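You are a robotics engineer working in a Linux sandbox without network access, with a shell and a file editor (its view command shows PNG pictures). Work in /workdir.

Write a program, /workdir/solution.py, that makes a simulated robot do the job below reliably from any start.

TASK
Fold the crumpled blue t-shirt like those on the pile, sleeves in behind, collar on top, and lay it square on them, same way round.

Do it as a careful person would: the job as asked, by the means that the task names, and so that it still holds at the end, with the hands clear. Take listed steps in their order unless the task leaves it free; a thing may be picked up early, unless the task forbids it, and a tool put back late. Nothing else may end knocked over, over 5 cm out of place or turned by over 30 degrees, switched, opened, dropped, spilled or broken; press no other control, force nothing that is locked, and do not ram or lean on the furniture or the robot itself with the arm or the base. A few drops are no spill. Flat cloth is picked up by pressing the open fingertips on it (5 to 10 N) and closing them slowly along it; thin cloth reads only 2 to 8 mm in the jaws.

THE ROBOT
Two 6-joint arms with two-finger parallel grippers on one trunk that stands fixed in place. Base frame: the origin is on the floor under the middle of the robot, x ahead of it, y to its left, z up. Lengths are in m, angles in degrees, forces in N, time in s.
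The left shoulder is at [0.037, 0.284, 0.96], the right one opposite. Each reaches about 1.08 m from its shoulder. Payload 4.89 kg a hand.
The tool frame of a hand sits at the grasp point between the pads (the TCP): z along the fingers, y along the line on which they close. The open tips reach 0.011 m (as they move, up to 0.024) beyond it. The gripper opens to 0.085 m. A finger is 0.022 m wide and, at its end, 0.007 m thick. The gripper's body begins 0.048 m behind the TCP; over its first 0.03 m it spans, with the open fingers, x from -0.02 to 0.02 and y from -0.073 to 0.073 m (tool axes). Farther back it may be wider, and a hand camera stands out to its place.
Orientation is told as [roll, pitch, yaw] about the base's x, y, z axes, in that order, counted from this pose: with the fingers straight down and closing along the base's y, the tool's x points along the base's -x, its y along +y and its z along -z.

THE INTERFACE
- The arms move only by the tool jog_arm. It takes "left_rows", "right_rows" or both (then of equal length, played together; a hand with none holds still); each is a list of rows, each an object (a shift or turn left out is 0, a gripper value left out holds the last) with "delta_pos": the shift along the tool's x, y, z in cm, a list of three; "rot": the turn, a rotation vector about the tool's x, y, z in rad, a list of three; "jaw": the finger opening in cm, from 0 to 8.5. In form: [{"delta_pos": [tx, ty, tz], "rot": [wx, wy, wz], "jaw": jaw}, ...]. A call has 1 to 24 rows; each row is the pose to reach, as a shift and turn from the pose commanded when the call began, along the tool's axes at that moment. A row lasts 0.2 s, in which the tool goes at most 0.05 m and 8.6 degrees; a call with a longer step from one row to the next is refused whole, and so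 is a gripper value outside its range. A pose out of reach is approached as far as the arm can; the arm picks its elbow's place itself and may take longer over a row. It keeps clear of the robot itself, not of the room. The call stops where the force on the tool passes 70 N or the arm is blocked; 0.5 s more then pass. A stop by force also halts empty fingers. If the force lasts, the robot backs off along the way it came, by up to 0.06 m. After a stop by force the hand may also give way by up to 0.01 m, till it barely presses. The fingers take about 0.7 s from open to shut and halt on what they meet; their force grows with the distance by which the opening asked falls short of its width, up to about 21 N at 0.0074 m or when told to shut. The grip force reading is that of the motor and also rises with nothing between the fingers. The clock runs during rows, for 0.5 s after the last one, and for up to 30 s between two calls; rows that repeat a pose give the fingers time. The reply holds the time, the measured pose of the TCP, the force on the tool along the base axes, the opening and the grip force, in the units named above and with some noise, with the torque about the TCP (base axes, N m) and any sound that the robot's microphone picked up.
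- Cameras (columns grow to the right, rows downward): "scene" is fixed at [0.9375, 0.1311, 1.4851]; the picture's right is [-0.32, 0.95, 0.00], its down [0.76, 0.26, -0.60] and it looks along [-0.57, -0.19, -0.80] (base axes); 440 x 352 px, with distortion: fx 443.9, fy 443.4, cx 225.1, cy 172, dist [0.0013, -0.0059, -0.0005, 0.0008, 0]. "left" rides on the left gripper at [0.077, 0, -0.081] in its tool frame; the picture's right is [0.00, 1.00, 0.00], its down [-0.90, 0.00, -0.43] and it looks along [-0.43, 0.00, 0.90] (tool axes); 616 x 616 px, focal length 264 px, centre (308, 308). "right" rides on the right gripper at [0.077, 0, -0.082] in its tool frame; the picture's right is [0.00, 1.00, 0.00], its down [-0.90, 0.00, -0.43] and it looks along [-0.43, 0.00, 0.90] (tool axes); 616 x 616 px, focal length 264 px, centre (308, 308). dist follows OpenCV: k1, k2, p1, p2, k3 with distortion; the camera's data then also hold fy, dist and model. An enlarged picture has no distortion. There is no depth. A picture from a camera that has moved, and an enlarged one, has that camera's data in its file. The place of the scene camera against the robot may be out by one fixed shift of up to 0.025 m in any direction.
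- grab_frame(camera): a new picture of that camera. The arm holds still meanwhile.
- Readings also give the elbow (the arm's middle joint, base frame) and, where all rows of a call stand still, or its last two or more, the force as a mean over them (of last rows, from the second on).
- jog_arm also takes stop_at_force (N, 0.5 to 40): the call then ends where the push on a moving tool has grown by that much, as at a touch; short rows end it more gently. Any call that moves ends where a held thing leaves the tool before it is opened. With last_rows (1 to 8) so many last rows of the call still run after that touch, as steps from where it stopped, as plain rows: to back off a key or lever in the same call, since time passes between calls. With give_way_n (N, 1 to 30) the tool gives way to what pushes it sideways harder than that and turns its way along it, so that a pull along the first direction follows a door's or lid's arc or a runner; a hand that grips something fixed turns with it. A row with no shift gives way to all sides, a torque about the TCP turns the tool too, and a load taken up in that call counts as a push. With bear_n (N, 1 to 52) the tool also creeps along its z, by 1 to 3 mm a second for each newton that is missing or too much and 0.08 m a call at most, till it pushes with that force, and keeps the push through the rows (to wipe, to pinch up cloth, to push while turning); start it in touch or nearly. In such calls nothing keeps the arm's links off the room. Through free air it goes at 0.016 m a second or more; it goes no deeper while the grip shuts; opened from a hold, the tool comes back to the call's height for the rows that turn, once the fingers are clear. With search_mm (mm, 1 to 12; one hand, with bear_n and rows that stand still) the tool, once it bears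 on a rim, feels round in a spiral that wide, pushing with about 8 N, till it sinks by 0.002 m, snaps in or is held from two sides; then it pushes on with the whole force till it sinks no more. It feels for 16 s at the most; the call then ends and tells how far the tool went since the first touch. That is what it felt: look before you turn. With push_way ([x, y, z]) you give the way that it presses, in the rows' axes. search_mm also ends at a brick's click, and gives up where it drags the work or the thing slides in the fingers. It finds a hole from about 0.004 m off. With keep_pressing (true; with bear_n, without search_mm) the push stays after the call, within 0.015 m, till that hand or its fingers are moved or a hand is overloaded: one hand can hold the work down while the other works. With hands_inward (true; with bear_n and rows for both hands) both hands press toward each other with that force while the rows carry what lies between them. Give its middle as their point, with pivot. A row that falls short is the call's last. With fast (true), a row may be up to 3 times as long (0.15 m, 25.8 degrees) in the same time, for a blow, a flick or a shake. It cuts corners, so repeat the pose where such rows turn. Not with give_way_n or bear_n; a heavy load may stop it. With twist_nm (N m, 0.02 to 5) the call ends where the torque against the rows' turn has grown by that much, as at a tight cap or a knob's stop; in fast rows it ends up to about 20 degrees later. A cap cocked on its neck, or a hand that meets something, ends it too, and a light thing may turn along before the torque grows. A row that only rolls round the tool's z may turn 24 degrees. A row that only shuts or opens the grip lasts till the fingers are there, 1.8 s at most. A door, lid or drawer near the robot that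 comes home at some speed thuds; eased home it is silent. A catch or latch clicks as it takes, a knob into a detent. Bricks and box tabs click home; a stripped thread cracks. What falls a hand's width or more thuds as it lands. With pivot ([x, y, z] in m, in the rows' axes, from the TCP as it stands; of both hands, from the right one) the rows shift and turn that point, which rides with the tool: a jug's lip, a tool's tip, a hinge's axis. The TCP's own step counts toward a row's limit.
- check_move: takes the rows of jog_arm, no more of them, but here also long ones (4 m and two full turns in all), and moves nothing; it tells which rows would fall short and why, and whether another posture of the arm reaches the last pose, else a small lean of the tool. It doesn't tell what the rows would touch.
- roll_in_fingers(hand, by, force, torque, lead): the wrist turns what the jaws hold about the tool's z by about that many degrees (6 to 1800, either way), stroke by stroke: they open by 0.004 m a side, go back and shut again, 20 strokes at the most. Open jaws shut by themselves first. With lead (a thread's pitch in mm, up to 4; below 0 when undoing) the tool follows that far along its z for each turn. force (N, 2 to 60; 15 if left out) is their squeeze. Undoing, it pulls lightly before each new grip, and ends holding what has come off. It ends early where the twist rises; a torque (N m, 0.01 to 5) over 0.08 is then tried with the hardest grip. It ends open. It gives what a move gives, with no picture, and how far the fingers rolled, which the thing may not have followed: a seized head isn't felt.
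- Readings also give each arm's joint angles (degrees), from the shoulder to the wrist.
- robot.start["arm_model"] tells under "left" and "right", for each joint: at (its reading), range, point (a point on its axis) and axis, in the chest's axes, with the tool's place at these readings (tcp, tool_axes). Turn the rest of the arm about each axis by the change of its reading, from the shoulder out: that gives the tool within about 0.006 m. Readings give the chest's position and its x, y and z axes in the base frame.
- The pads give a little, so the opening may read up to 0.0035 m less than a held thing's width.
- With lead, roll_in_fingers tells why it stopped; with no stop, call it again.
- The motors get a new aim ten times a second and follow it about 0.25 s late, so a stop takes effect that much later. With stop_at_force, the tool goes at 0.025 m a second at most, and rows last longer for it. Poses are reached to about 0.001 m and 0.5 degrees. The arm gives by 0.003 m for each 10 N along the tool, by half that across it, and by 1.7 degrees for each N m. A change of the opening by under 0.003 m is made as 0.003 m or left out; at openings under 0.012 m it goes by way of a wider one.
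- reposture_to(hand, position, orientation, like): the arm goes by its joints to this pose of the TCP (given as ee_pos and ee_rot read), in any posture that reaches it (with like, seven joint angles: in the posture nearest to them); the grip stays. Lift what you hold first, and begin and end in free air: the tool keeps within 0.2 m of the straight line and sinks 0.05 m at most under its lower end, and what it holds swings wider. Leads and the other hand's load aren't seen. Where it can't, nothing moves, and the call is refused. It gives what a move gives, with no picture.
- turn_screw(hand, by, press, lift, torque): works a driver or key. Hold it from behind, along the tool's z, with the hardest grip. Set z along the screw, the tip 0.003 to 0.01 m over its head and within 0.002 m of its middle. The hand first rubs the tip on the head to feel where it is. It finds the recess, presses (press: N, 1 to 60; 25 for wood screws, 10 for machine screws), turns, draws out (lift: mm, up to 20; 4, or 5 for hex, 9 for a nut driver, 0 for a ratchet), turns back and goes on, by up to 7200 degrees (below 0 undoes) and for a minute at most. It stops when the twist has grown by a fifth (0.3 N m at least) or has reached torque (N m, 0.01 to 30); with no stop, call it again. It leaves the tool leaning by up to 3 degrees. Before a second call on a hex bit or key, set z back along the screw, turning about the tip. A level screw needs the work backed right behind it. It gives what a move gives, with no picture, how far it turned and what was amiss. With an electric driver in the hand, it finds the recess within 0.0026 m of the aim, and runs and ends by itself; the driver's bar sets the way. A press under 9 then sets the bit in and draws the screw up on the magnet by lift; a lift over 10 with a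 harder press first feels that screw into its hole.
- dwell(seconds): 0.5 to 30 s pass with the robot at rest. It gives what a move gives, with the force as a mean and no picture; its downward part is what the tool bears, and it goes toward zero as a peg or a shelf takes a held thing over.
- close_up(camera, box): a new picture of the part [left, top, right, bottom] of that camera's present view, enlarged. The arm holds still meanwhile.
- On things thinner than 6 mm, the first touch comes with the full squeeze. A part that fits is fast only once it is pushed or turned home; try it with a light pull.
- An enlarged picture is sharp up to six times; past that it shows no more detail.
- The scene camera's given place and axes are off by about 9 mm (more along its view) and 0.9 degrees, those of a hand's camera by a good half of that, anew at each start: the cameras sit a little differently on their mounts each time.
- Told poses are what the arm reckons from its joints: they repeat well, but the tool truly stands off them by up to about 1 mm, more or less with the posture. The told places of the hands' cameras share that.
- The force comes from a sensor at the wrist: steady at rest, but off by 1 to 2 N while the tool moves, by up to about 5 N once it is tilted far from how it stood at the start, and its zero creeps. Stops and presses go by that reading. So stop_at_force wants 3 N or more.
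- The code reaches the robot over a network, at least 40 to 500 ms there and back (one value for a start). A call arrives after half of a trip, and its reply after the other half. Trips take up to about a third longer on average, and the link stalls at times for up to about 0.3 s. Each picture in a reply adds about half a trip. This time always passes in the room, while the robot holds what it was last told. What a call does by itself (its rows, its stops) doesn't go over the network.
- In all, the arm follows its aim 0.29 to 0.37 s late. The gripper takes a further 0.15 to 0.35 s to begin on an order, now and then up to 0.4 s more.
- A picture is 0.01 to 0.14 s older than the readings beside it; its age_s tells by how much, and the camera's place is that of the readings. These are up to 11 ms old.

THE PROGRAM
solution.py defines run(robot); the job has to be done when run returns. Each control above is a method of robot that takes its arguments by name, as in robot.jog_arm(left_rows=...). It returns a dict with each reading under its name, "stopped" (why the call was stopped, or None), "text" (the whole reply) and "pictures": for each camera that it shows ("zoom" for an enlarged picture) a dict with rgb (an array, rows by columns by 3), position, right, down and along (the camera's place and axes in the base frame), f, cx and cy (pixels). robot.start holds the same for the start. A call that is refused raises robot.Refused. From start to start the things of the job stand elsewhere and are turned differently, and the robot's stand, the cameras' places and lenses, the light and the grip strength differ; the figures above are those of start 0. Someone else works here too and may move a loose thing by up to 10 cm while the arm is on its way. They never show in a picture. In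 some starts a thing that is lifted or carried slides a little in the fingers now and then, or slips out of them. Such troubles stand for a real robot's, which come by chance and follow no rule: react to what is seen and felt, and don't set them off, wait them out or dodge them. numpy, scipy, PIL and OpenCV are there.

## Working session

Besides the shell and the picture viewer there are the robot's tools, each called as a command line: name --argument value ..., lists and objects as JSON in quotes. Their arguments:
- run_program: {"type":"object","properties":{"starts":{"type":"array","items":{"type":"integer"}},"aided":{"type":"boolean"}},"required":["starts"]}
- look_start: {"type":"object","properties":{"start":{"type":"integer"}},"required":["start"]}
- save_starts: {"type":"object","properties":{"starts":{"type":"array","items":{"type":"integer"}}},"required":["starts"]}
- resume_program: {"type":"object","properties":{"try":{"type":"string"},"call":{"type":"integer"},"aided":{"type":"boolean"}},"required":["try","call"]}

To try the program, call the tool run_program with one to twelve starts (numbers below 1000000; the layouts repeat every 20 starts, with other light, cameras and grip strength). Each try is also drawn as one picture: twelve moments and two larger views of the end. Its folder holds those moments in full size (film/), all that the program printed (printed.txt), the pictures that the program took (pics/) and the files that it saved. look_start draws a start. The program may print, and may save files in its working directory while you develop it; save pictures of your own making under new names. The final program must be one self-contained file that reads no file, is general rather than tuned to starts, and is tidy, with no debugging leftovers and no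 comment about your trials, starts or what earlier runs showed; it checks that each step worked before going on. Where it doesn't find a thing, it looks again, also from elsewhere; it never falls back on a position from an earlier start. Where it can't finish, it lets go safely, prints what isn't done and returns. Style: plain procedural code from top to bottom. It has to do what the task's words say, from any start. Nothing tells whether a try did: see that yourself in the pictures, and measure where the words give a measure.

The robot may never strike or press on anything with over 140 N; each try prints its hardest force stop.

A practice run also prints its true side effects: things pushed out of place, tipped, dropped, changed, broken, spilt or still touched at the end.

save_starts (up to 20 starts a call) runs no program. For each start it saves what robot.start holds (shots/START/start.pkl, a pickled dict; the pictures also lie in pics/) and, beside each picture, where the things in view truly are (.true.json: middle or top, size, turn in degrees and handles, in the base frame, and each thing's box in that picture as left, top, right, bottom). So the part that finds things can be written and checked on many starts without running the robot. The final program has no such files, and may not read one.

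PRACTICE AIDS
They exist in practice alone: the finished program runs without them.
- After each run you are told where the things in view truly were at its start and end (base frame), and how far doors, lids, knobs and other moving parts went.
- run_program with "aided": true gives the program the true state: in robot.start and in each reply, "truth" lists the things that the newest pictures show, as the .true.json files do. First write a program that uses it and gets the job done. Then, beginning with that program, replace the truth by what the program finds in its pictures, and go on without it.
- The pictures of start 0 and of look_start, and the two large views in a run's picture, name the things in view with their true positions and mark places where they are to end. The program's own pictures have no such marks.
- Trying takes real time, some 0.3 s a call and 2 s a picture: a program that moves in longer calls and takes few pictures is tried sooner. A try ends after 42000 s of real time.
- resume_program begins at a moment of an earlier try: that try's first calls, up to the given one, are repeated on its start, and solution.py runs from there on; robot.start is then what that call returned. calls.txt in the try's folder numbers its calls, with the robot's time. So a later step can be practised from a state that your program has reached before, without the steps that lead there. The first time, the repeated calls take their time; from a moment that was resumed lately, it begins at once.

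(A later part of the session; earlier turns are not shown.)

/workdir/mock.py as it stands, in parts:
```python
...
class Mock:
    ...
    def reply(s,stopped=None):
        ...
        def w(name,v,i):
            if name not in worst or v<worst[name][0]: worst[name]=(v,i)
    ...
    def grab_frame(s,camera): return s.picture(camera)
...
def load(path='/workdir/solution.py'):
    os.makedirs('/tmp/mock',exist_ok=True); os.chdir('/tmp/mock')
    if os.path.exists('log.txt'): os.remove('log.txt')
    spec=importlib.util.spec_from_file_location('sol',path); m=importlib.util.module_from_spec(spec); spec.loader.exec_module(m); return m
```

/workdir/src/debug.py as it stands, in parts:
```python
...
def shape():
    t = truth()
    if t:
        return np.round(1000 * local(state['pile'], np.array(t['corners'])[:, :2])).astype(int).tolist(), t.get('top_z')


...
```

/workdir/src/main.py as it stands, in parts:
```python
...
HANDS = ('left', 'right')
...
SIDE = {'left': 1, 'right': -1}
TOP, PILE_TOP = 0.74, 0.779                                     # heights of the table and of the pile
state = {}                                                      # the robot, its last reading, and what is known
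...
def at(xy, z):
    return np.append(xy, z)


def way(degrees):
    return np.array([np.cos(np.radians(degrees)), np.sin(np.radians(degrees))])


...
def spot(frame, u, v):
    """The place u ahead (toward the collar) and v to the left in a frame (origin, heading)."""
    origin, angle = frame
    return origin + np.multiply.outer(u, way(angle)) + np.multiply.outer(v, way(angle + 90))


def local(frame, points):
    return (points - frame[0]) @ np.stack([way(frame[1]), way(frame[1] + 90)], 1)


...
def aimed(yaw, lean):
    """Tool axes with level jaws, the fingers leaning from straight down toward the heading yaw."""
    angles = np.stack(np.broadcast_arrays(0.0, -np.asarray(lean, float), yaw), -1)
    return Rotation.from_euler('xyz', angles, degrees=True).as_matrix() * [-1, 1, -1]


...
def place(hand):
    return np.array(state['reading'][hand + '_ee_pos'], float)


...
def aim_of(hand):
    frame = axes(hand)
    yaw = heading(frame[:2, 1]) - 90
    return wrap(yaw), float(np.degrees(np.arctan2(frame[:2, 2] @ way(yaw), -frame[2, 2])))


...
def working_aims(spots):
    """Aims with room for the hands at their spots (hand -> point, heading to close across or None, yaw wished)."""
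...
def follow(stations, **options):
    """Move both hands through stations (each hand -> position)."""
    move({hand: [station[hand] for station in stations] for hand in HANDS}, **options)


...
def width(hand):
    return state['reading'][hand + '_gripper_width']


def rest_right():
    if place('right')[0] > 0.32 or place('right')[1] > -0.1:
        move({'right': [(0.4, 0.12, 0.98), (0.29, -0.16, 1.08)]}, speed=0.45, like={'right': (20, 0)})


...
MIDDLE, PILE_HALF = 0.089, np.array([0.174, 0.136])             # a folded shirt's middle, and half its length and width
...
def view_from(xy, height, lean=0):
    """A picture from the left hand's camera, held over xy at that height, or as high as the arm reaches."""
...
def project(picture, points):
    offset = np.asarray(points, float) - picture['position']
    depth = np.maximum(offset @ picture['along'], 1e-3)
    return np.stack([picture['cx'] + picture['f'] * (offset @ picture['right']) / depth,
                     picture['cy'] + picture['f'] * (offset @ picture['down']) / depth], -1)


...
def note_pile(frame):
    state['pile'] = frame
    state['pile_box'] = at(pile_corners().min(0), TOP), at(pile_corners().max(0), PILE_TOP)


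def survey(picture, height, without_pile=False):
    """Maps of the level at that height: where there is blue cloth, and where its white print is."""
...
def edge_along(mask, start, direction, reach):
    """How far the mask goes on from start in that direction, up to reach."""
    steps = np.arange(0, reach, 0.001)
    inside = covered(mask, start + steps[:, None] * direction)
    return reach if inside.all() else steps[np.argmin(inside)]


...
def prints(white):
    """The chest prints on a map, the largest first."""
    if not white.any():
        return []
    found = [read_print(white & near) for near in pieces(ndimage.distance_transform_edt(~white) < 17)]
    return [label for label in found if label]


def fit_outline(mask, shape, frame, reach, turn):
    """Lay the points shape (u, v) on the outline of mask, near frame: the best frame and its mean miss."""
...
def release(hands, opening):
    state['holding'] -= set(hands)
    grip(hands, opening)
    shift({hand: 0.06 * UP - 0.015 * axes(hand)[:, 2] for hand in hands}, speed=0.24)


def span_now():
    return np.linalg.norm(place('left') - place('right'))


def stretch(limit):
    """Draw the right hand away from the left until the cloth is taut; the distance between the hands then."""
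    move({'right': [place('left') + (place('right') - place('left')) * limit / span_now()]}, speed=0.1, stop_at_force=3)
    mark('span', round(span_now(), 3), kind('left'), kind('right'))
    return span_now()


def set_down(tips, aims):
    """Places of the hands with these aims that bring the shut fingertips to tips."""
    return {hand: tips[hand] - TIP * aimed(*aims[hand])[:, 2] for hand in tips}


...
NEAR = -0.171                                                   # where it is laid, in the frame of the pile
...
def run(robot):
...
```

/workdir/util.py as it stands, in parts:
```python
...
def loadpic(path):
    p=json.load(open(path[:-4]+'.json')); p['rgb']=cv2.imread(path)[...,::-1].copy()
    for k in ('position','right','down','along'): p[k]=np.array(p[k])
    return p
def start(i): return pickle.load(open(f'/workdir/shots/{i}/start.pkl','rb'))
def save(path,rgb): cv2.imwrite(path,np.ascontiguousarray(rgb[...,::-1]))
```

```bash
cd /workdir && for s in 48 49 50 51 52 53 54 55 56 57 58 59; do echo -n "$s: "; ls keep/024_start$s/pics/*.png | xargs -n1 basename | sed 's/.png//' | tr '\n' ' '; echo; done; cat pv2.py
```

```text
48: 000_left 000_right 000_scene 005_left 007_left 023_right 041_left 055_left 060_left 065_left 067_left 088_left 110_left 128_left 154_left 156_left 161_left 165_left 
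49: 000_left 000_right 000_scene 006_left 009_left 020_right 038_left 049_left 056_left 061_left 063_left 082_left 105_left 123_left 147_left 149_left 154_left 158_left 
50: 000_left 000_right 000_scene 006_left 009_left 026_right 044_left 055_left 060_left 065_left 067_left 088_left 108_left 131_left 150_left 152_left 157_left 161_left 
51: 000_left 000_right 000_scene 005_left 007_left 028_right 046_left 062_left 068_left 074_left 076_left 097_left 119_left 137_left 163_left 165_left 169_left 175_left 
52: 000_left 000_right 000_scene 006_left 009_left 020_right 037_left 048_left 053_left 059_left 061_left 080_left 103_left 121_left 145_left 147_left 151_left 156_left 
53: 000_left 000_right 000_scene 006_left 009_left 020_right 041_left 053_right 069_left 084_right 100_left 109_left 115_left 120_left 122_left 141_left 159_left 176_left 197_left 199_left 203_left 209_left 
54: 000_left 000_right 000_scene 005_left 007_left 018_right 036_left 049_right 072_left 083_right 106_left 115_left 120_left 124_left 127_left 146_left 166_left 186_left 208_left 210_left 214_left 219_left 
55: 000_left 000_right 000_scene 005_left 007_left 019_right 036_left 047_left 054_left 059_left 061_left 082_left 111_left 132_left 155_left 157_left 162_left 167_left 
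56: 000_left 000_right 000_scene 004_left 007_left 026_right 052_left 068_left 074_left 079_left 082_left 101_left 125_left 146_left 165_left 167_left 171_left 177_left 
57: 000_left 000_right 000_scene 005_left 007_left 021_right 042_left 052_left 058_left 064_left 066_left 089_left 108_left 126_left 145_left 147_left 151_left 157_left 
58: 000_left 000_right 000_scene 006_left 009_left 028_right 052_left 069_right 090_left 104_right 119_left 131_left 137_left 141_left 143_left 161_left 184_left 200_left 218_left 220_left 224_left 230_left 
59: 000_left 000_right 000_scene 005_left 007_left 019_right 040_left 056_left 062_left 067_left 070_left 087_left 104_left 122_left 141_left 143_left 147_left 153_left 
"""python3 pv2.py out cols height z x0 x1 y0 y1 files..."""
import sys, plan, mont
a=sys.argv
mont.mont([plan.view(f,float(a[4]),*map(float,a[5:9]),s=0.0012) for f in a[9:]],a[1],int(a[2]),int(a[3]))
```

```bash
cd /workdir && cat > stg.sh <<'EOF'
#!/bin/sh
# usage: stg.sh out run starts... ; last-7..last-4 left pictures = after lay_front, after cross, after left tuck, after right tuck
out=$1; r=$2; shift; shift
fs=""
for s in "$@"; do fs="$fs $(ls keep/${r}_start$s/pics/*left.png | tail -7 | head -4 | tr '\n' ' ')"; done
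python3 pv2.py $out 4 400 0.785 0.36 0.90 -0.02 0.70 $fs
EOF
sh stg.sh v/a.jpg 024 49 50 54 48
```

```text
(no output)
```

View /workdir/v/a.jpg

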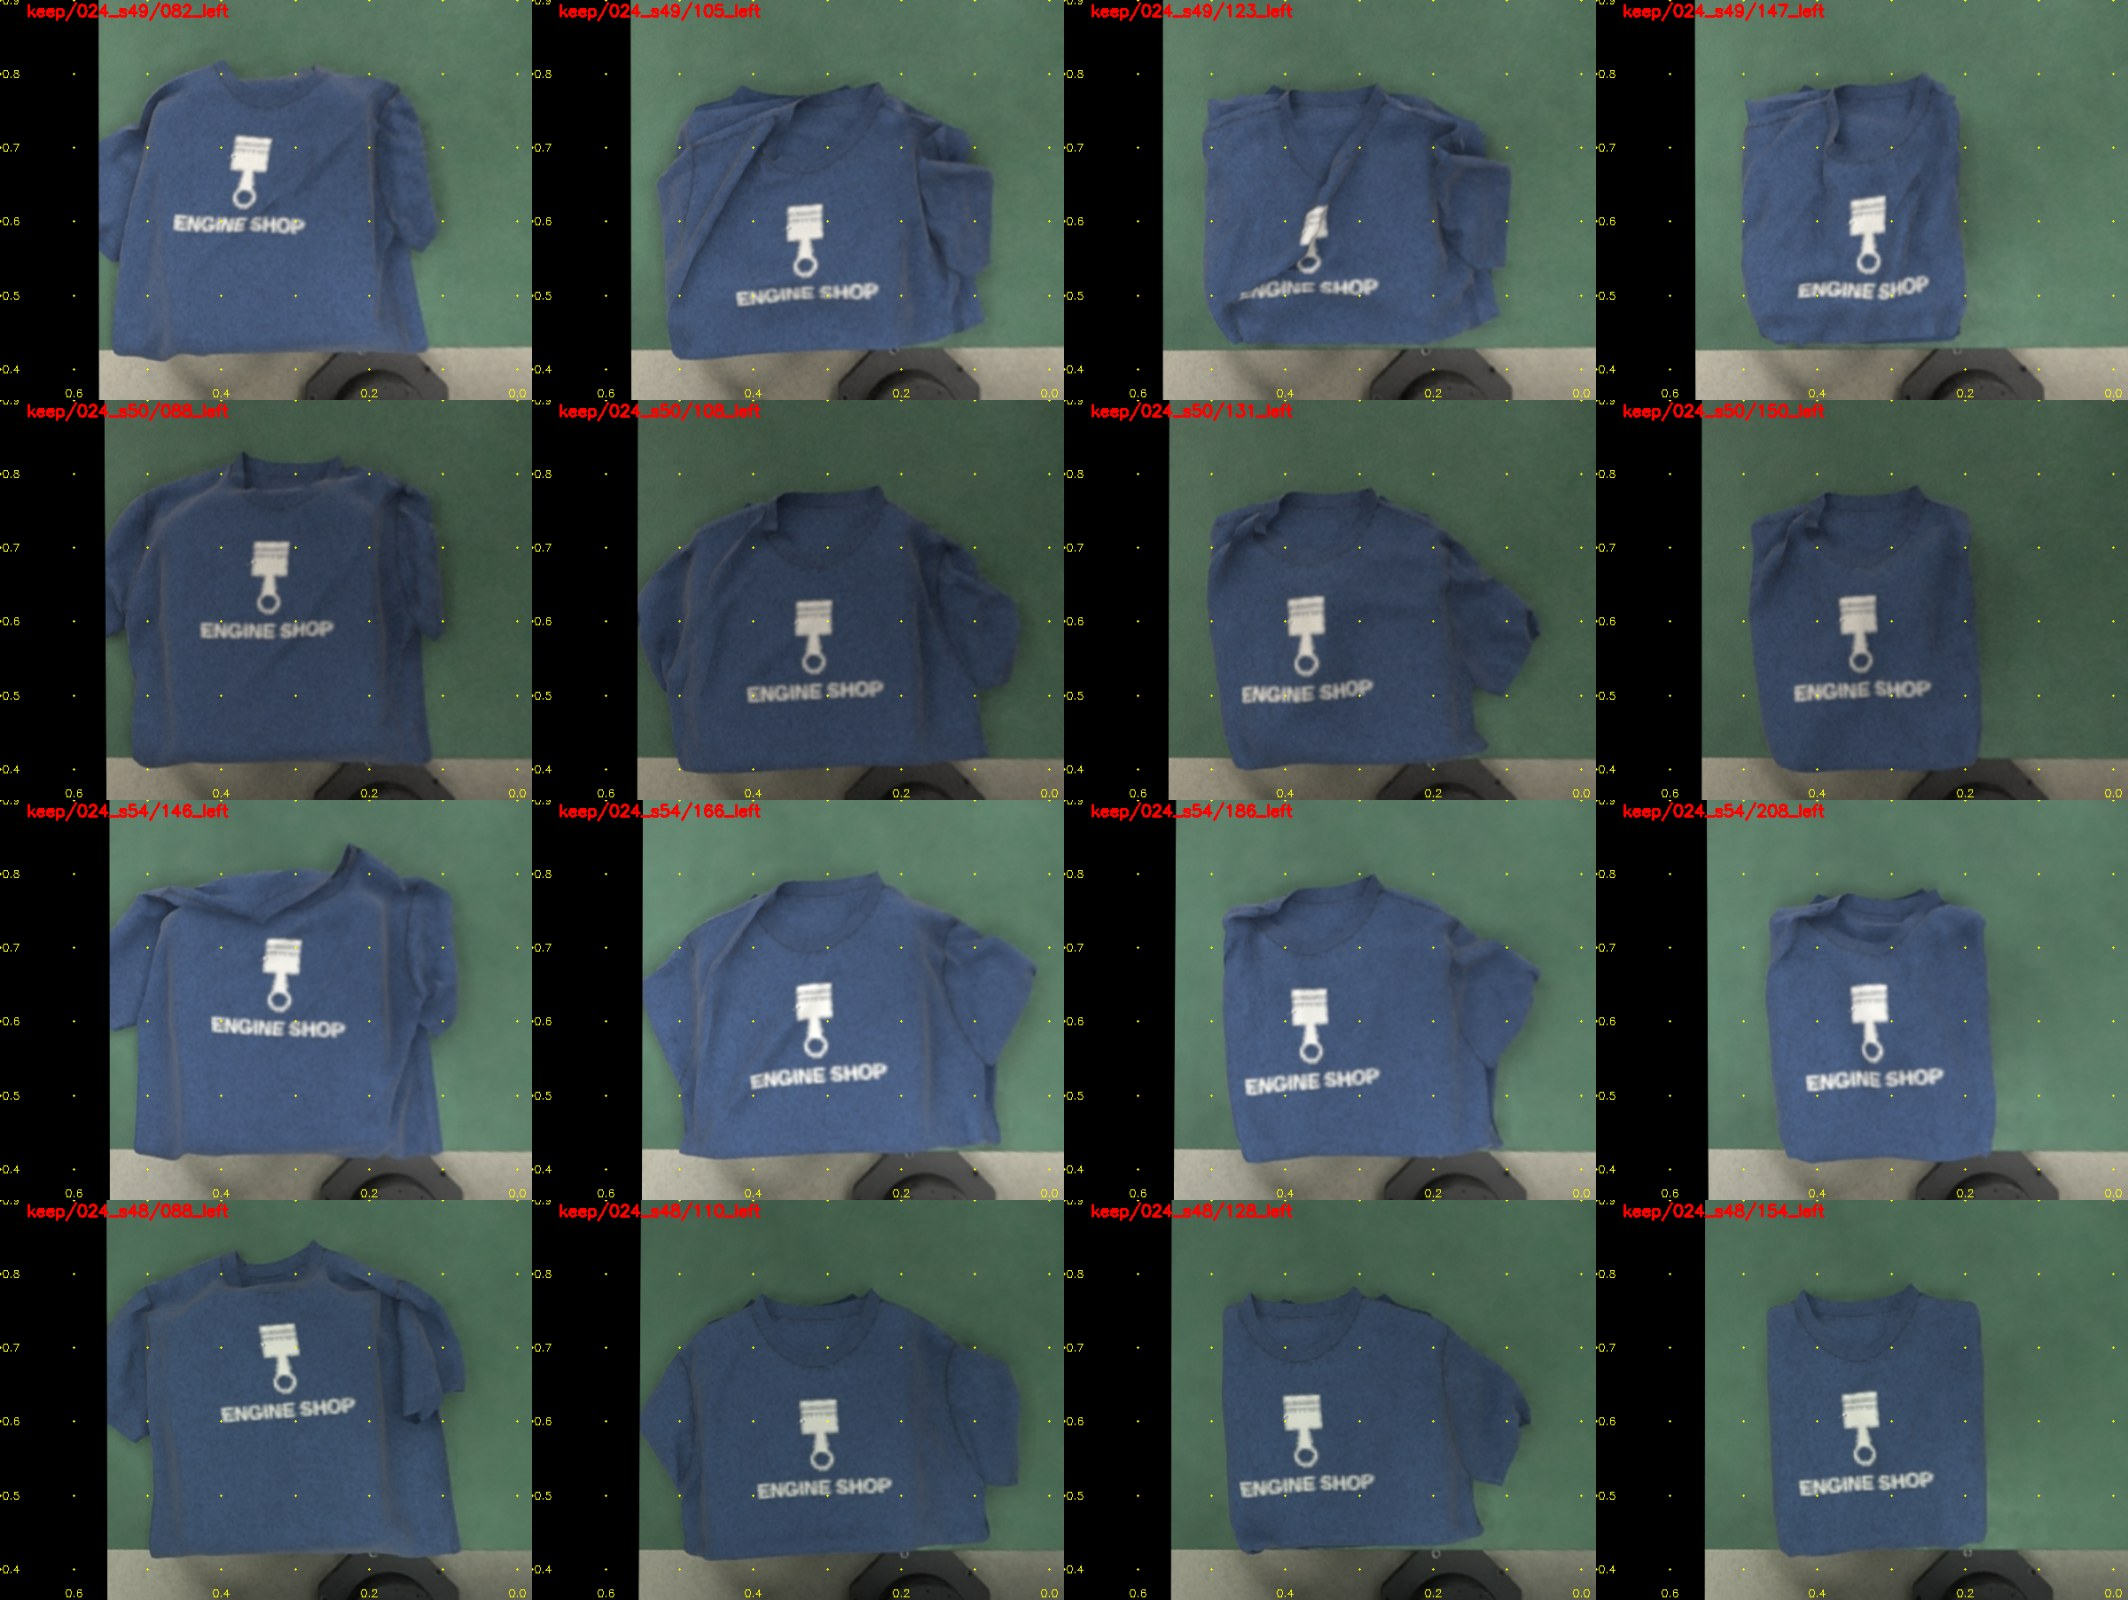

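```bash
cd /workdir && fs=""; for s in 51 52 53 55 56 57 58 59; do fs="$fs $(ls keep/024_start$s/pics/*left.png | tail -7 | head -2 | tr '\n' ' ')"; done; python3 pv2.py v/a.jpg 4 400 0.785 0.36 0.90 -0.02 0.70 $fs; ls runs/024_start49 runs/024_start49/film; sed -n 80,108p runs/024_start49/calls.txt | cut -c1-220
```

```text
runs/024_start49:
calls.txt
film
film.png
pics
printed.txt
solution.py

runs/024_start49/film:
00_0s.png
01_19s.png
02_37s.png
03_70s.png
04_88s.png
05_108s.png
06_131s.png
07_157s.png
08_189s.png
09_245s.png
10_291s.png
11_338s.png
80 216.6 s jog_arm
81 219.2 s jog_arm
82 221.9 s jog_arm
83 226.2 s jog_arm
84 232.2 s jog_arm
85 234.8 s jog_arm
86 236.4 s jog_arm
87 237.6 s jog_arm
88 241.2 s jog_arm
89 245.1 s jog_arm
90 246.9 s jog_arm
91 248.2 s jog_arm
92 251.1 s jog_arm
93 254.0 s jog_arm
94 254.3 s grab_frame
95 258.3 s jog_arm
96 260.8 s jog_arm
97 263.5 s jog_arm
98 267.5 s jog_arm
99 273.4 s jog_arm
100 276.3 s jog_arm
101 282.2 s jog_arm
102 283.8 s jog_arm
103 286.0 s jog_arm
104 287.2 s jog_arm
105 291.1 s jog_arm
106 294.7 s jog_arm
107 296.9 s jog_arm
108 298.2 s jog_arm
```

View /workdir/v/a.jpg

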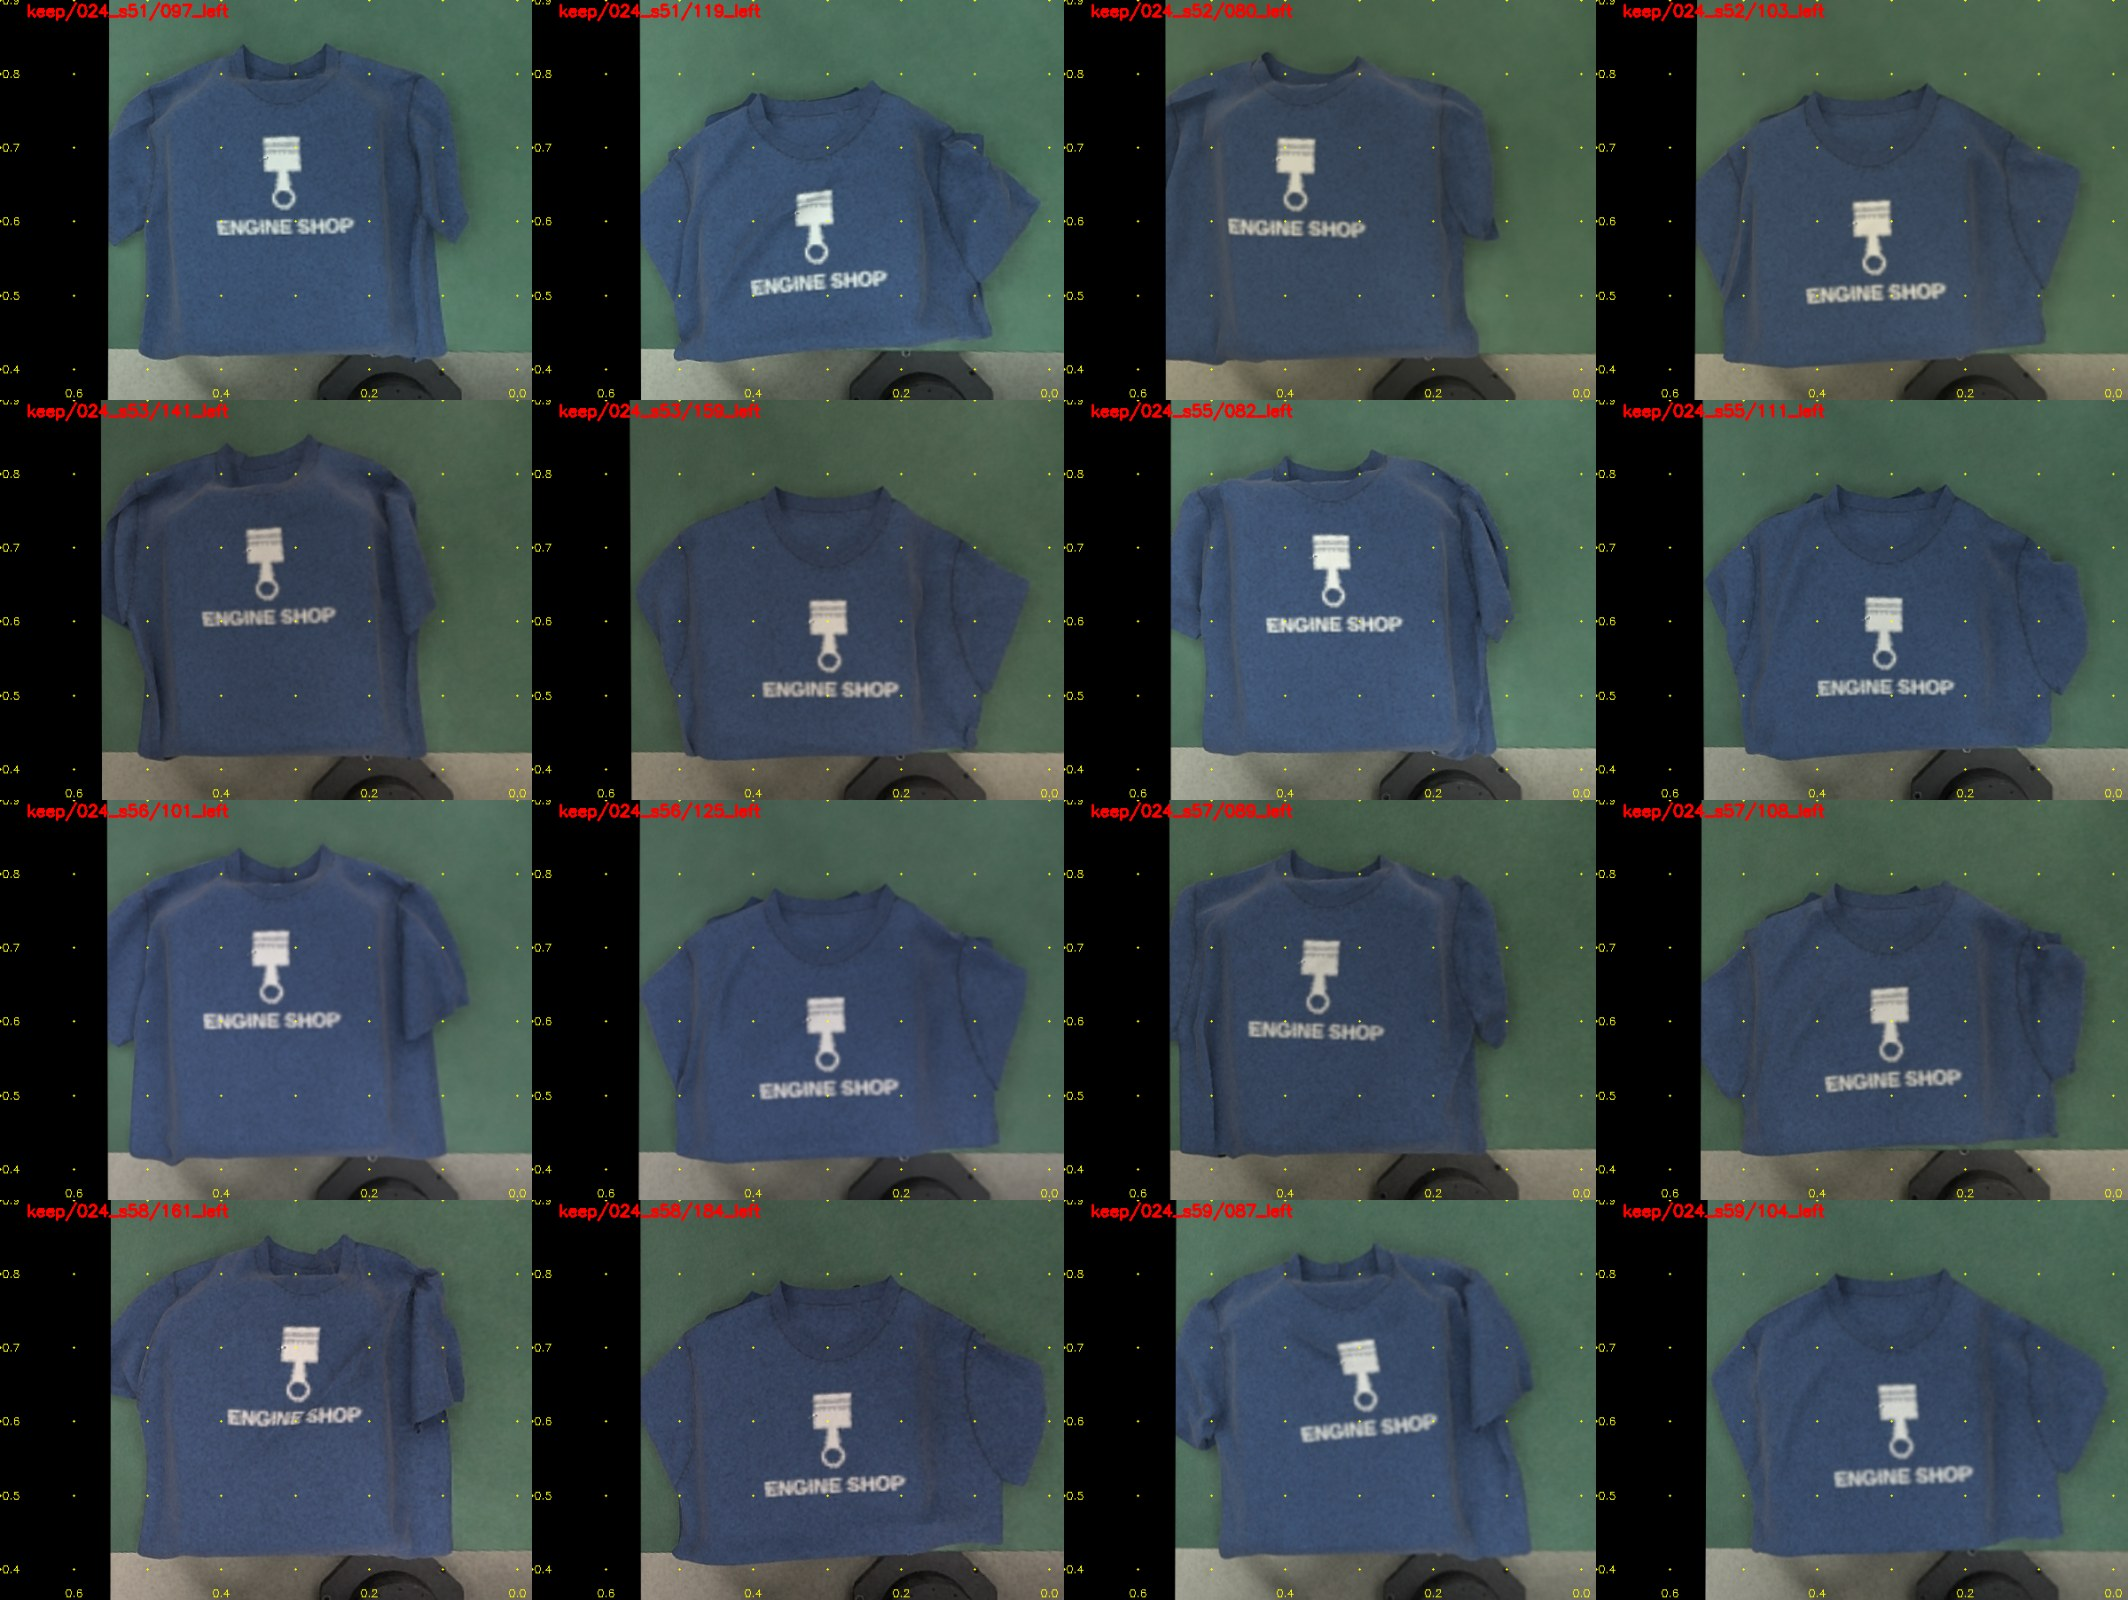

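```bash
cd /workdir && for s in 49 50 54; do echo s$s; grep grab runs/024_start$s/calls.txt | tr '\n' ';'; echo; done; sed -n 58,82p runs/024_start49/calls.txt; cat src/exp_base.py; cat src/e1.py; cat build.sh; cat t32.py; grep -n "span / 2 -\|span / 2)" src/main_0*.py
```

```text
s49
5 8.6 s grab_frame;7 11.2 s grab_frame;15 31.9 s grab_frame;28 69.9 s grab_frame;36 87.9 s grab_frame;41 100.1 s grab_frame;45 110.4 s grab_frame;47 112.6 s grab_frame;61 152.9 s grab_frame;79 210.9 s grab_frame;94 254.3 s grab_frame;114 314.3 s grab_frame;116 316.1 s grab_frame;120 326.7 s grab_frame;124 337.7 s grab_frame;
s50
5 8.4 s grab_frame;7 10.7 s grab_frame;19 45.2 s grab_frame;32 80.5 s grab_frame;40 99.2 s grab_frame;44 109.8 s grab_frame;48 119.2 s grab_frame;50 121.2 s grab_frame;66 170.8 s grab_frame;82 218.1 s grab_frame;101 280.2 s grab_frame;117 325.6 s grab_frame;119 327.1 s grab_frame;123 336.9 s grab_frame;127 347.1 s grab_frame;
s54
4 5.9 s grab_frame;6 8.3 s grab_frame;14 27.4 s grab_frame;27 64.7 s grab_frame;36 95.0 s grab_frame;53 148.6 s grab_frame;62 173.6 s grab_frame;80 219.7 s grab_frame;88 237.6 s grab_frame;92 247.6 s grab_frame;96 257.6 s grab_frame;98 259.6 s grab_frame;114 308.0 s grab_frame;132 362.3 s grab_frame;149 411.9 s grab_frame;169 467.9 s grab_frame;171 469.5 s grab_frame;175 479.9 s grab_frame;179 490.2 s grab_frame;
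58 145.0 s jog_arm
59 148.7 s jog_arm
60 152.6 s jog_arm
61 152.9 s grab_frame
62 157.1 s jog_arm
63 160.8 s jog_arm
64 164.7 s jog_arm
65 168.7 s jog_arm
66 174.7 s jog_arm
67 178.4 s jog_arm
68 184.4 s jog_arm
69 185.8 s jog_arm
70 187.3 s jog_arm
71 188.7 s jog_arm
72 192.4 s jog_arm
73 195.6 s jog_arm
74 201.9 s jog_arm
75 203.4 s jog_arm
76 204.8 s jog_arm
77 208.3 s jog_arm
78 210.6 s jog_arm
79 210.9 s grab_frame
80 216.6 s jog_arm
81 219.2 s jog_arm
82 221.9 s jog_arm


def inspect_packet(name):
    from PIL import Image
    pile = state['pile']
    top = view_from(spot(pile, -0.02, -0.02), PILE_TOP + 0.48)
    mark('shape', name, shape())
    print(name, shape())
    move({'left': [(0.6, 0.68, 0.92)], 'right': [(0.42, 0.05, 0.92)]}, ends={'left': (-90, 50), 'right': (50, 50)}, speed=0.45, jaw=8.5)
    robot = state['robot']
    out = []
    for cam in ('scene', 'left', 'right'):
        p = robot.grab_frame(camera=cam)['pictures'][cam]
        px = project(p, [at(c, z) for c in pile_corners(0.02) for z in (TOP, PILE_TOP + 0.05)])
        h, w = p['rgb'].shape[:2]
        box = [*np.clip(px.min(0), 0, (w, h)), *np.clip(px.max(0), 0, (w, h))]
        z = robot.close_up(camera=cam, box=[int(b) for b in box])['pictures']['zoom']['rgb']
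        Image.fromarray(z if cam == 'scene' else z[::-1, ::-1]).save(f'{name}_{cam}.jpg', quality=92)
    g = np.stack(np.meshgrid(np.arange(0.22, -0.22, -0.001), np.arange(0.19, -0.19, -0.001), indexing='ij'), -1)
    xy = spot(pile, g[..., 0], g[..., 1])
    px = project(top, np.dstack([xy, np.full(xy.shape[:2], 0.79)])).astype('f4')
    Image.fromarray(cv2.remap(top['rgb'], px[..., 0], px[..., 1], cv2.INTER_CUBIC)).save(f'{name}_top.jpg', quality=92)


def resumed(robot):
    state.clear()
    state.update(robot=robot, reading=robot.start, holding=set(HANDS), shaken=True, away=True)
    tips = {h: (place(h) + TIP * axes(h)[:, 2])[:2] for h in HANDS}
    angle = heading(tips['left'] - tips['right'])
    note_pile((spot((tips['right'], angle), 0.157 - 0.006, 0.128), angle))
    print('pile', state['pile'], [np.round(aim_of(h)) for h in HANDS], [width(h) for h in HANDS])


def vary(robot):
    pass


def _run(robot):
    resumed(robot)
    release(HANDS, 2.5)
    rest_right()
    pile = state['pile']
    move({'left': [at(spot(pile, 0.07, 0), PILE_TOP + 0.085)]}, ends={'left': (0, 0)}, jaw=5)
    for line, low in (([(u, 0) for u in (0.07, 0.02, -0.03, -0.08)], 0.036), ([(-0.15, v) for v in (0, -0.09, 0.09)], 0.031),
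                      ([(u, 0.09) for u in (-0.1, -0.04, 0.02, 0.08)], 0.033), ([(u, -0.09) for u in (0.08, 0.02, -0.04, -0.1)], 0.033)):
        poses, last = [], place('left')
        for u, v in line:
            top = at(spot(pile, u, v), PILE_TOP + 0.08)
            if np.linalg.norm(top - last) > 0.12:
                poses.append((top + last) / 2)
            poses += [top, top] + [top + (low - 0.08) * UP] * 2 + [top]
            last = top
        play({'left': [(p, aimed(0, 0)) for p in poses]}, fast=True)
        print(line, shape())
    inspect_packet('pat')
# sh build.sh vary_file : development build;  sh build.sh final : the tidy file
cd /workdir
if [ "$1" = final ]; then grep -vE '^\s*(mark|trace)\(' src/main.py > solution.py; else cat src/main.py src/debug.py ${1:-src/vary_none.py} > solution.py; fi
python3 -m pyflakes solution.py 2>/dev/null
import mock,numpy as np,kin
m=mock.load()
r=mock.Mock(3,lambda s:[],verbose=True)
pile=(np.array([0.612,0.33]),2.)
m.state.update(reading=r.start); m.note_pile(pile)
T={h:m.at(m.spot(pile,u,-0.128),0.79) for h,u in (('left',0.093),('right',-0.151))}
A=m.working_aims({h:(p+m.TIP*m.UP,2.,0) for h,p in T.items()}); P=m.set_down(T,A)
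for h in T: r.p[h]=P[h]; r.R[h]=m.aimed(*A[h]); r.w[h]=0.005
pics=r.start['pictures']; r.start=r.reply(); r.start['pictures']=pics
old=r.picture
r.close_up=lambda camera,box:{'pictures':{'zoom':pics['scene']}}
m.run(r); print(r.t); print(''.join(l for l in open('log.txt') if not l.startswith('#')))
src/main_017.py:766:        return {hand: at(spot(state['pile'], NEAR + u, SIDE[hand] * span / 2 - 0.035), PILE_TOP + z) for hand in HANDS}
src/main_019.py:772:        return {hand: at(spot(state['pile'], NEAR + u, SIDE[hand] * span / 2 - 0.035), PILE_TOP + z) for hand in HANDS}
src/main_020.py:774:        return {hand: at(spot(state['pile'], NEAR + u, SIDE[hand] * span / 2 - 0.035), PILE_TOP + z) for hand in HANDS}
```

```bash
cd /workdir && cat src/debug.py; sed -n 1,30p plan.py; cat t33.py | head -60
```

```text
import time
T0 = time.time()


def log(*a):
    with open('log.txt', 'a') as f:
        print(*a, file=f)


def truth():
    for t in state['reading'].get('truth', []) or []:
        if 'own_corners' in t:
            return t


def shape():
    t = truth()
    if t:
        return np.round(1000 * local(state['pile'], np.array(t['corners'])[:, :2])).astype(int).tolist(), t.get('top_z')


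class Cut(BaseException):
    pass


def trace(name, r):
    state['n'] = state.get('n', 0) + 1
    t = truth()
    log(f"#{state['n']} t={r['time_s']} w={time.time()-T0:.0f}", *[f"{h[0]}:{r[h+'_ee_pos']} a({aim_of(h)[0]:.0f},{aim_of(h)[1]:.0f}) F{r[h+'_force']} w{1000*r[h+'_gripper_width']:.1f} g{r[h+'_gripper_force']}" for h in HANDS],
        '\n     T %s n%s open %s' % (t['own_corners'], t['neck'], t['lies_open']) if t else '')
    for k in r:
        if not k.startswith(('stopped', 'stops')) and k not in ('text', 'time_s', 'truth', 'pictures', 'arm_model') and not k.startswith(('left_', 'right_', 'chest', 'left joints', 'right joints')):
            log('  !!', k, r[k])
    if r['stopped'] and 'as much as was asked' not in r['stopped']:
        log('  !! stopped:', r['stopped'])
    if r['time_s'] > CUT:
        raise Cut()


def mark(*a):
    log('==', ' '.join(map(str, a)).replace('np.float64', '').replace('array', ''))


def kind(hand):
    t = truth()
    if t:
        d = np.linalg.norm(np.array(t['own_corners']) - place(hand), axis=1)
        return f'{hand[0]}{d.argmin()}:{d.min():.3f}'


def _init(self, *a):
    Exception.__init__(self, *a)
    mark('FAILED', *a)


Failed.__init__ = _init
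_run, CUT = run, 9999


def run(robot):
    try:
        vary(robot)
        _run(robot)
    except Cut:
        print('cut')
    except Exception as e:
        import traceback
        log(traceback.format_exc())
        print('ERR', repr(e)[:100])
"""python3 plan.py out cols height z files... : plan views (robot's view: +x up, +y left)"""
import sys, util, cv2, numpy as np, mont
def view(f,z=0.745,x0=0.33,x1=1.17,y0=-0.24,y1=0.56,s=0.0015):
    im=util.rect(util.loadpic(f),z,x0,x1,y0,y1,s)[::-1,::-1,::-1].copy()
    for x in np.arange(0.3,1.3,0.1):
        for y in np.arange(-0.2,1.0,0.1):
            cv2.circle(im,(int((y1-y)/s),int((x1-x)/s)),1,(0,255,255),-1)
        cv2.putText(im,'%.1f'%x,(2,int((x1-x)/s)+4),0,0.4,(0,255,255),1)
    for y in np.arange(-0.2,1.0,0.2): cv2.putText(im,'%.1f'%y,(int((y1-y)/s)-10,im.shape[0]-4),0,0.4,(0,255,255),1)
    cv2.putText(im,f.replace('runs/','').replace('pics/','').replace('start','s')[:-4],(30,18),0,0.6,(0,0,255),2)
    return im
if __name__=='__main__':
    mont.mont([view(f,float(sys.argv[4])) for f in sys.argv[5:]],sys.argv[1],int(sys.argv[2]),int(sys.argv[3]))
import re,glob,sys,numpy as np
def way(d): return np.array([np.cos(np.radians(d)),np.sin(np.radians(d))])
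rows=[]
for f in sorted(glob.glob(sys.argv[1]+'/log.txt')):
    out=[];pins=[]
    for l in open(f):
        if l.startswith('== pile') and '(' in l:
            v=[float(x) for x in re.findall(r'-?[\d.]+',l)][:3]; o,a=np.array(v[:2]),v[2]
        t=re.match(r'\s+T (\[\[.*\]\]) n(\[.*\]) open',l)
        if t: N=np.array(eval(t[2]))[:2]
        if l.startswith('== pinch') and len(out)>=2:
            p=np.array(re.search(r'\[(.*?)\]',l)[1].split(),float); x=round(1000*(p-o)@way(a+90))
            if (len(out),l[9]) not in [q[0] for q in pins]: pins.append(((len(out),l[9]),x))
        if l.startswith('== front'):
            u,v,ang,w,h=[float(x) for x in re.findall(r'-?[\d.]+',l)]
            out.append((round(1000*v),ang,round(1000*(N-o)@way(a)),round(1000*(N-o)@way(a+90)),round(1000*w)))
    if len(out)>=4:
        print(f[5:-8].ljust(12),' | '.join('v%4d a%5.1f n(%3d,%4d) w%d'%x for x in out[1:4]),[p[1] for p in pins])
        rows.append(np.array(out[1:4]).ravel())
print(np.mean(rows,0).round(1)); print(np.std(rows,0).round(1))
```

```bash
cd /workdir && cp solution.py solution_024.py && cp src/main.py src/main_024.py && cat > t40.py <<'EOF'
import mock,util,glob,numpy as np,sys
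m=mock.load()
for s in range(48,60):
    fs=sorted(glob.glob(f'keep/024_start{s}/pics/*left.png'))
    p=util.loadpic(fs[-9])
    cloth,white=m.survey(p,m.PILE_TOP)
    fits=[m.fit_outline(cloth,m.FOLDED,l['frame'],0.015,4) for l in m.prints(white)]
    f=fits[0][0]; pile=(m.spot(f,m.MIDDLE,0),f[1]); m.note_pile(pile)
    out=[]
    for k,z in ((-7,.004),(-6,.008),(-5,.008),(-4,.012)):
        pic=util.loadpic(fs[k])
        l=m.prints(m.survey(pic,m.PILE_TOP+z)[1])[0]
        out.append('u%4d v%4d a%5.1f w%d h%d'%(*(1000*m.local(pile,l['frame'][0])),l['frame'][1]-pile[1],1000*l['width'],1000*l['height']))
        if k==-7:
            frame=l['frame']; across=m.local(pile,m.spot(frame,m.CROSS,0))[1]; c=m.survey(pic,m.TOP+.006)[0]; sp=[]
            for side in (1,-1):
                edge=0.08+m.edge_along(c,m.spot(frame,m.CROSS+0.015,side*0.08),m.way(frame[1]+90*side),0.145)
                sp.append((round(edge,3),round(float(m.PILE_HALF[1]+0.032-side*across),3)))
    print(s,np.round(pile[0],4),round(pile[1],2),' | '.join(out),np.array(sp).ravel())
EOF
python3 -W ignore t40.py
```

```text
Traceback (most recent call last):
  File "/workdir/t40.py", line 5, in <module>
    p=util.loadpic(fs[-9])
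                   ~~^^^^
IndexError: list index out of range
```

```bash
cd /workdir && sed -i "s#f'keep/#f'/workdir/keep/#" t40.py && python3 -W ignore t40.py
```

```text
48 [0.6054 0.3283] 3.0 u  10 v -22 a  1.5 w178 h115 | u -94 v -23 a  0.0 w177 h118 | u -87 v  42 a  1.5 w178 h120 | u -86 v   4 a  1.0 w176 h120 [0.207 0.193 0.217 0.143]
49 [0.6097 0.3399] 3.4 u -11 v  31 a -4.9 w174 h119 | u-107 v  -6 a  0.1 w189 h119 | u -97 v  33 a -0.4 w182 h108 | u -99 v  -3 a -1.4 w172 h121 [0.185 0.129 0.225 0.207]
50 [0.5963 0.3311] 2.87 u  -6 v   3 a -1.4 w178 h118 | u -90 v -10 a  0.1 w180 h122 | u -88 v  37 a  1.1 w174 h127 | u -87 v   8 a -0.9 w178 h125 [0.201 0.162 0.216 0.174]
51 [0.6069 0.3252] 2.33 u -13 v -11 a -1.8 w182 h121 | u -88 v  -9 a  2.2 w180 h121 | u -90 v  43 a  3.2 w181 h126 | u -85 v  -1 a  2.2 w182 h124 [0.205 0.177 0.218 0.159]
52 [0.6042 0.3378] 3.5 u  -9 v  47 a -4.5 w182 h121 | u-100 v -10 a -0.5 w184 h123 | u -93 v  49 a  0.0 w180 h128 | u -91 v   4 a -1.0 w182 h126 [0.195 0.113 0.225 0.223]
53 [0.604  0.3353] 2.37 u   3 v  -3 a  0.1 w177 h119 | u -96 v -35 a -2.4 w180 h118 | u -89 v  37 a  0.1 w176 h123 | u -85 v  10 a -0.4 w179 h122 [0.191 0.172 0.202 0.164]
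54 [0.6068 0.3225] 2.5 u -14 v  -3 a -4.0 w178 h119 | u -79 v  -7 a  2.5 w180 h123 | u -84 v  40 a  3.0 w177 h123 | u -83 v   3 a  0.0 w180 h126 [0.211 0.165 0.22  0.171]
55 [0.609  0.3276] 2.6 u -11 v   7 a -2.1 w180 h121 | u -97 v -15 a -2.6 w180 h119 | u -88 v  38 a  0.4 w173 h124 | u -88 v  10 a -0.1 w176 h123 [0.19  0.158 0.217 0.178]
56 [0.6038 0.3264] 2.33 u  -1 v   6 a -1.3 w182 h121 | u -94 v -24 a -0.3 w184 h121 | u -88 v  42 a  0.2 w182 h124 | u -85 v  -2 a  0.2 w176 h125 [0.206 0.16  0.225 0.176]
57 [0.6081 0.3309] 3.37 u -18 v  30 a -4.9 w180 h122 | u -87 v -27 a  0.6 w180 h123 | u -84 v  38 a  1.1 w178 h127 | u -86 v   4 a  0.1 w182 h125 [0.2   0.131 0.225 0.205]
58 [0.6061 0.3233] 3.0 u   0 v -26 a -1.5 w178 h120 | u -93 v -28 a -0.5 w187 h123 | u -90 v  48 a -1.5 w185 h125 | u -86 v   1 a  0.5 w184 h125 [0.223 0.193 0.22  0.143]
59 [0.607  0.3238] 2.83 u -16 v -35 a  2.7 w180 h118 | u -81 v -36 a -0.3 w184 h123 | u -84 v  51 a -0.3 w182 h124 | u -85 v  -5 a -1.3 w178 h126 [0.222 0.208 0.211 0.128]
```

```bash
cd /workdir && cat > src/exp_base2.py <<'EOF'


PILES = {49: ([0.6097, 0.3399], 3.4), 50: ([0.5963, 0.3311], 2.87), 54: ([0.6068, 0.3225], 2.5), 51: ([0.6069, 0.3252], 2.33)}


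def resumed(robot, start, holding=HANDS):
    state.clear()
    state.update(robot=robot, reading=robot.start, holding=set(holding), shaken=True, away=True)
    note_pile((np.array(PILES[start][0]), PILES[start][1]))
    print('hands', [np.round(local(state['pile'], place(h)[:2]), 3) for h in HANDS], [np.round(aim_of(h)) for h in HANDS], [width(h) for h in HANDS])


def snap(name, cams=('left', 'right', 'scene')):
    from PIL import Image
    for cam in cams:
        Image.fromarray(state['robot'].grab_frame(camera=cam)['pictures'][cam]['rgb']).save(f'x{name}_{cam}.jpg', quality=92)
    print(name, round(span_now(), 3), [np.round(aim_of(h)) for h in HANDS], [state['reading'][h + '_force'] for h in HANDS])


def top(name):
    from PIL import Image
    pile = state['pile']
    pic = view_from(spot(pile, -0.02, 0.04), PILE_TOP + 0.48)
    g = np.stack(np.meshgrid(np.arange(0.25, -0.23, -0.001), np.arange(0.3, -0.36, -0.001), indexing='ij'), -1)
    xy = spot(pile, g[..., 0], g[..., 1])
    px = project(pic, np.dstack([xy, np.full(xy.shape[:2], 0.785)])).astype('f4')
    Image.fromarray(cv2.remap(pic['rgb'], px[..., 0], px[..., 1], cv2.INTER_CUBIC)).save(f'x{name}_top.jpg', quality=92)
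    for l in prints(survey(pic, PILE_TOP + 0.008)[1])[:1]:
        print(name, np.round(local(pile, l['frame'][0]), 3), l['frame'][1] - pile[1], round(l['width'], 3), round(l['height'], 3))


def vary(robot):
    pass
EOF
cat > src/e2.py <<'EOF'


def _run(robot):
    resumed(robot, 49)
    taken = {hand: aim_of(hand) for hand in HANDS}

    def places(u, z, span):
        return {hand: at(spot(state['pile'], NEAR + u, SIDE[hand] * span / 2 - 0.029), PILE_TOP + z) for hand in HANDS}

    snap('0', HANDS)
    lifts = [{hand: place(hand) + offset for hand in HANDS} for offset in ((0.01, 0, 0.06), (0.1, 0, 0.24))]
    follow(lifts + [places(0.2, 0.41, span_now())], like=taken)
    span = stretch(span_now() + 0.08) - 0.01
    snap('1')
    aims = working_aims({hand: (p, taken[hand][0], taken[hand][0]) for hand, p in places(0, 0.04, span).items()})
    follow([places(0.365, 0.39, span), places(0.365, 0.345, span)], speed=0.18, like=taken)
    snap('2')
    follow([places(0.29, 0.273, span)], speed=0.18, like=taken)
    snap('3')
    follow([places(0.2, 0.19, span)], speed=0.18, like=taken)
    snap('4')
    follow([places(0.06, 0.055, span), set_down(places(0, 0.008, span), aims)], speed=0.18, ends=aims, like=taken)
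    snap('5')
    release(HANDS, 2.5)
    rest_right()
    top('6')
EOF
cat > t41.py <<'EOF'
import mock,numpy as np,kin
m=mock.load()
r=mock.Mock(3,lambda s:[],verbose=True)
pile=(np.array([0.612,0.33]),2.)
m.state.update(reading=r.start); m.note_pile(pile)
T={h:m.at(m.spot(pile,-0.095,v),0.755) for h,v in (('left',0.2),('right',-0.17))}
A=m.working_aims({h:(p+m.TIP*m.UP,92.,-90 if h=='left' else 70) for h,p in T.items()}); P=m.set_down(T,A)
for h in T: r.p[h]=P[h]; r.R[h]=m.aimed(*A[h]); r.w[h]=0.005
pics=r.start['pictures']; r.start=r.reply(); r.start['pictures']=pics
og=r.grab_frame
r.grab_frame=lambda camera:{'pictures':pics} if camera=='scene' else og(camera=camera)
r.close_up=lambda camera,box:{'pictures':{'zoom':pics['scene']}}
m.run(r); print(r.t); print(''.join(l for l in open('log.txt') if not l.startswith('#')))
EOF
cat src/exp_base2.py src/e2.py > src/vary_exp.py; sh build.sh src/vary_exp.py; python3 -W ignore t41.py
```

```text
hands [array([-0.088,  0.192]), array([-0.097, -0.178])] [array([-90.,   0.]), array([90.,  0.])] [0.005, 0.005]
0 0.37 [array([-90.,   0.]), array([90.,  0.])] [[0, 0, 0], [0, 0, 0]]
3 t=4 13 l[0.63 0.5  1.19](-90,0) r[0.65 0.13 1.19](150,-30) 
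4 t=7 3 r[0.65 0.08 1.19](150,-30) 
1 0.418 [array([-90.,   0.]), array([150., -30.])] [[0, 0, 0], [0, 0, 0]]
7 t=10 9 l[0.79 0.53 1.12](-90,0) r[0.82 0.12 1.12](160,-70) 
2 0.408 [array([-90.,   0.]), array([160., -70.])] [[0, 0, 0], [0, 0, 0]]
10 t=13 6 l[0.72 0.52 1.05](-90,0) r[0.74 0.11 1.05](140,-40) 
3 0.408 [array([-90.,   0.]), array([140., -40.])] [[0, 0, 0], [0, 0, 0]]
13 t=16 6 l[0.63 0.52 0.97](-90,0) r[0.65 0.11 0.97](110,-30) 
4 0.408 [array([-90.,   0.]), array([110., -30.])] [[0, 0, 0], [0, 0, 0]]
16 t=20 11 l[0.43 0.5  0.81](-90,0) r[0.45 0.1  0.81](90,0) 
5 0.408 [array([-90.,   0.]), array([90.,  0.])] [[0, 0, 0], [0, 0, 0]]
19 t=23 1 l[0.43 0.5  0.81](-90,0) r[0.45 0.1  0.81](90,0) 
20 t=24 2 l[0.43 0.5  0.89](-90,0) r[0.45 0.1  0.89](90,0) 
21 t=27 8 r[ 0.29 -0.16  1.08](30,0) 
22 t=29 6 l[0.59 0.3  1.26](-90,0) 
29.2
== span 0.418 None None
== picture
```

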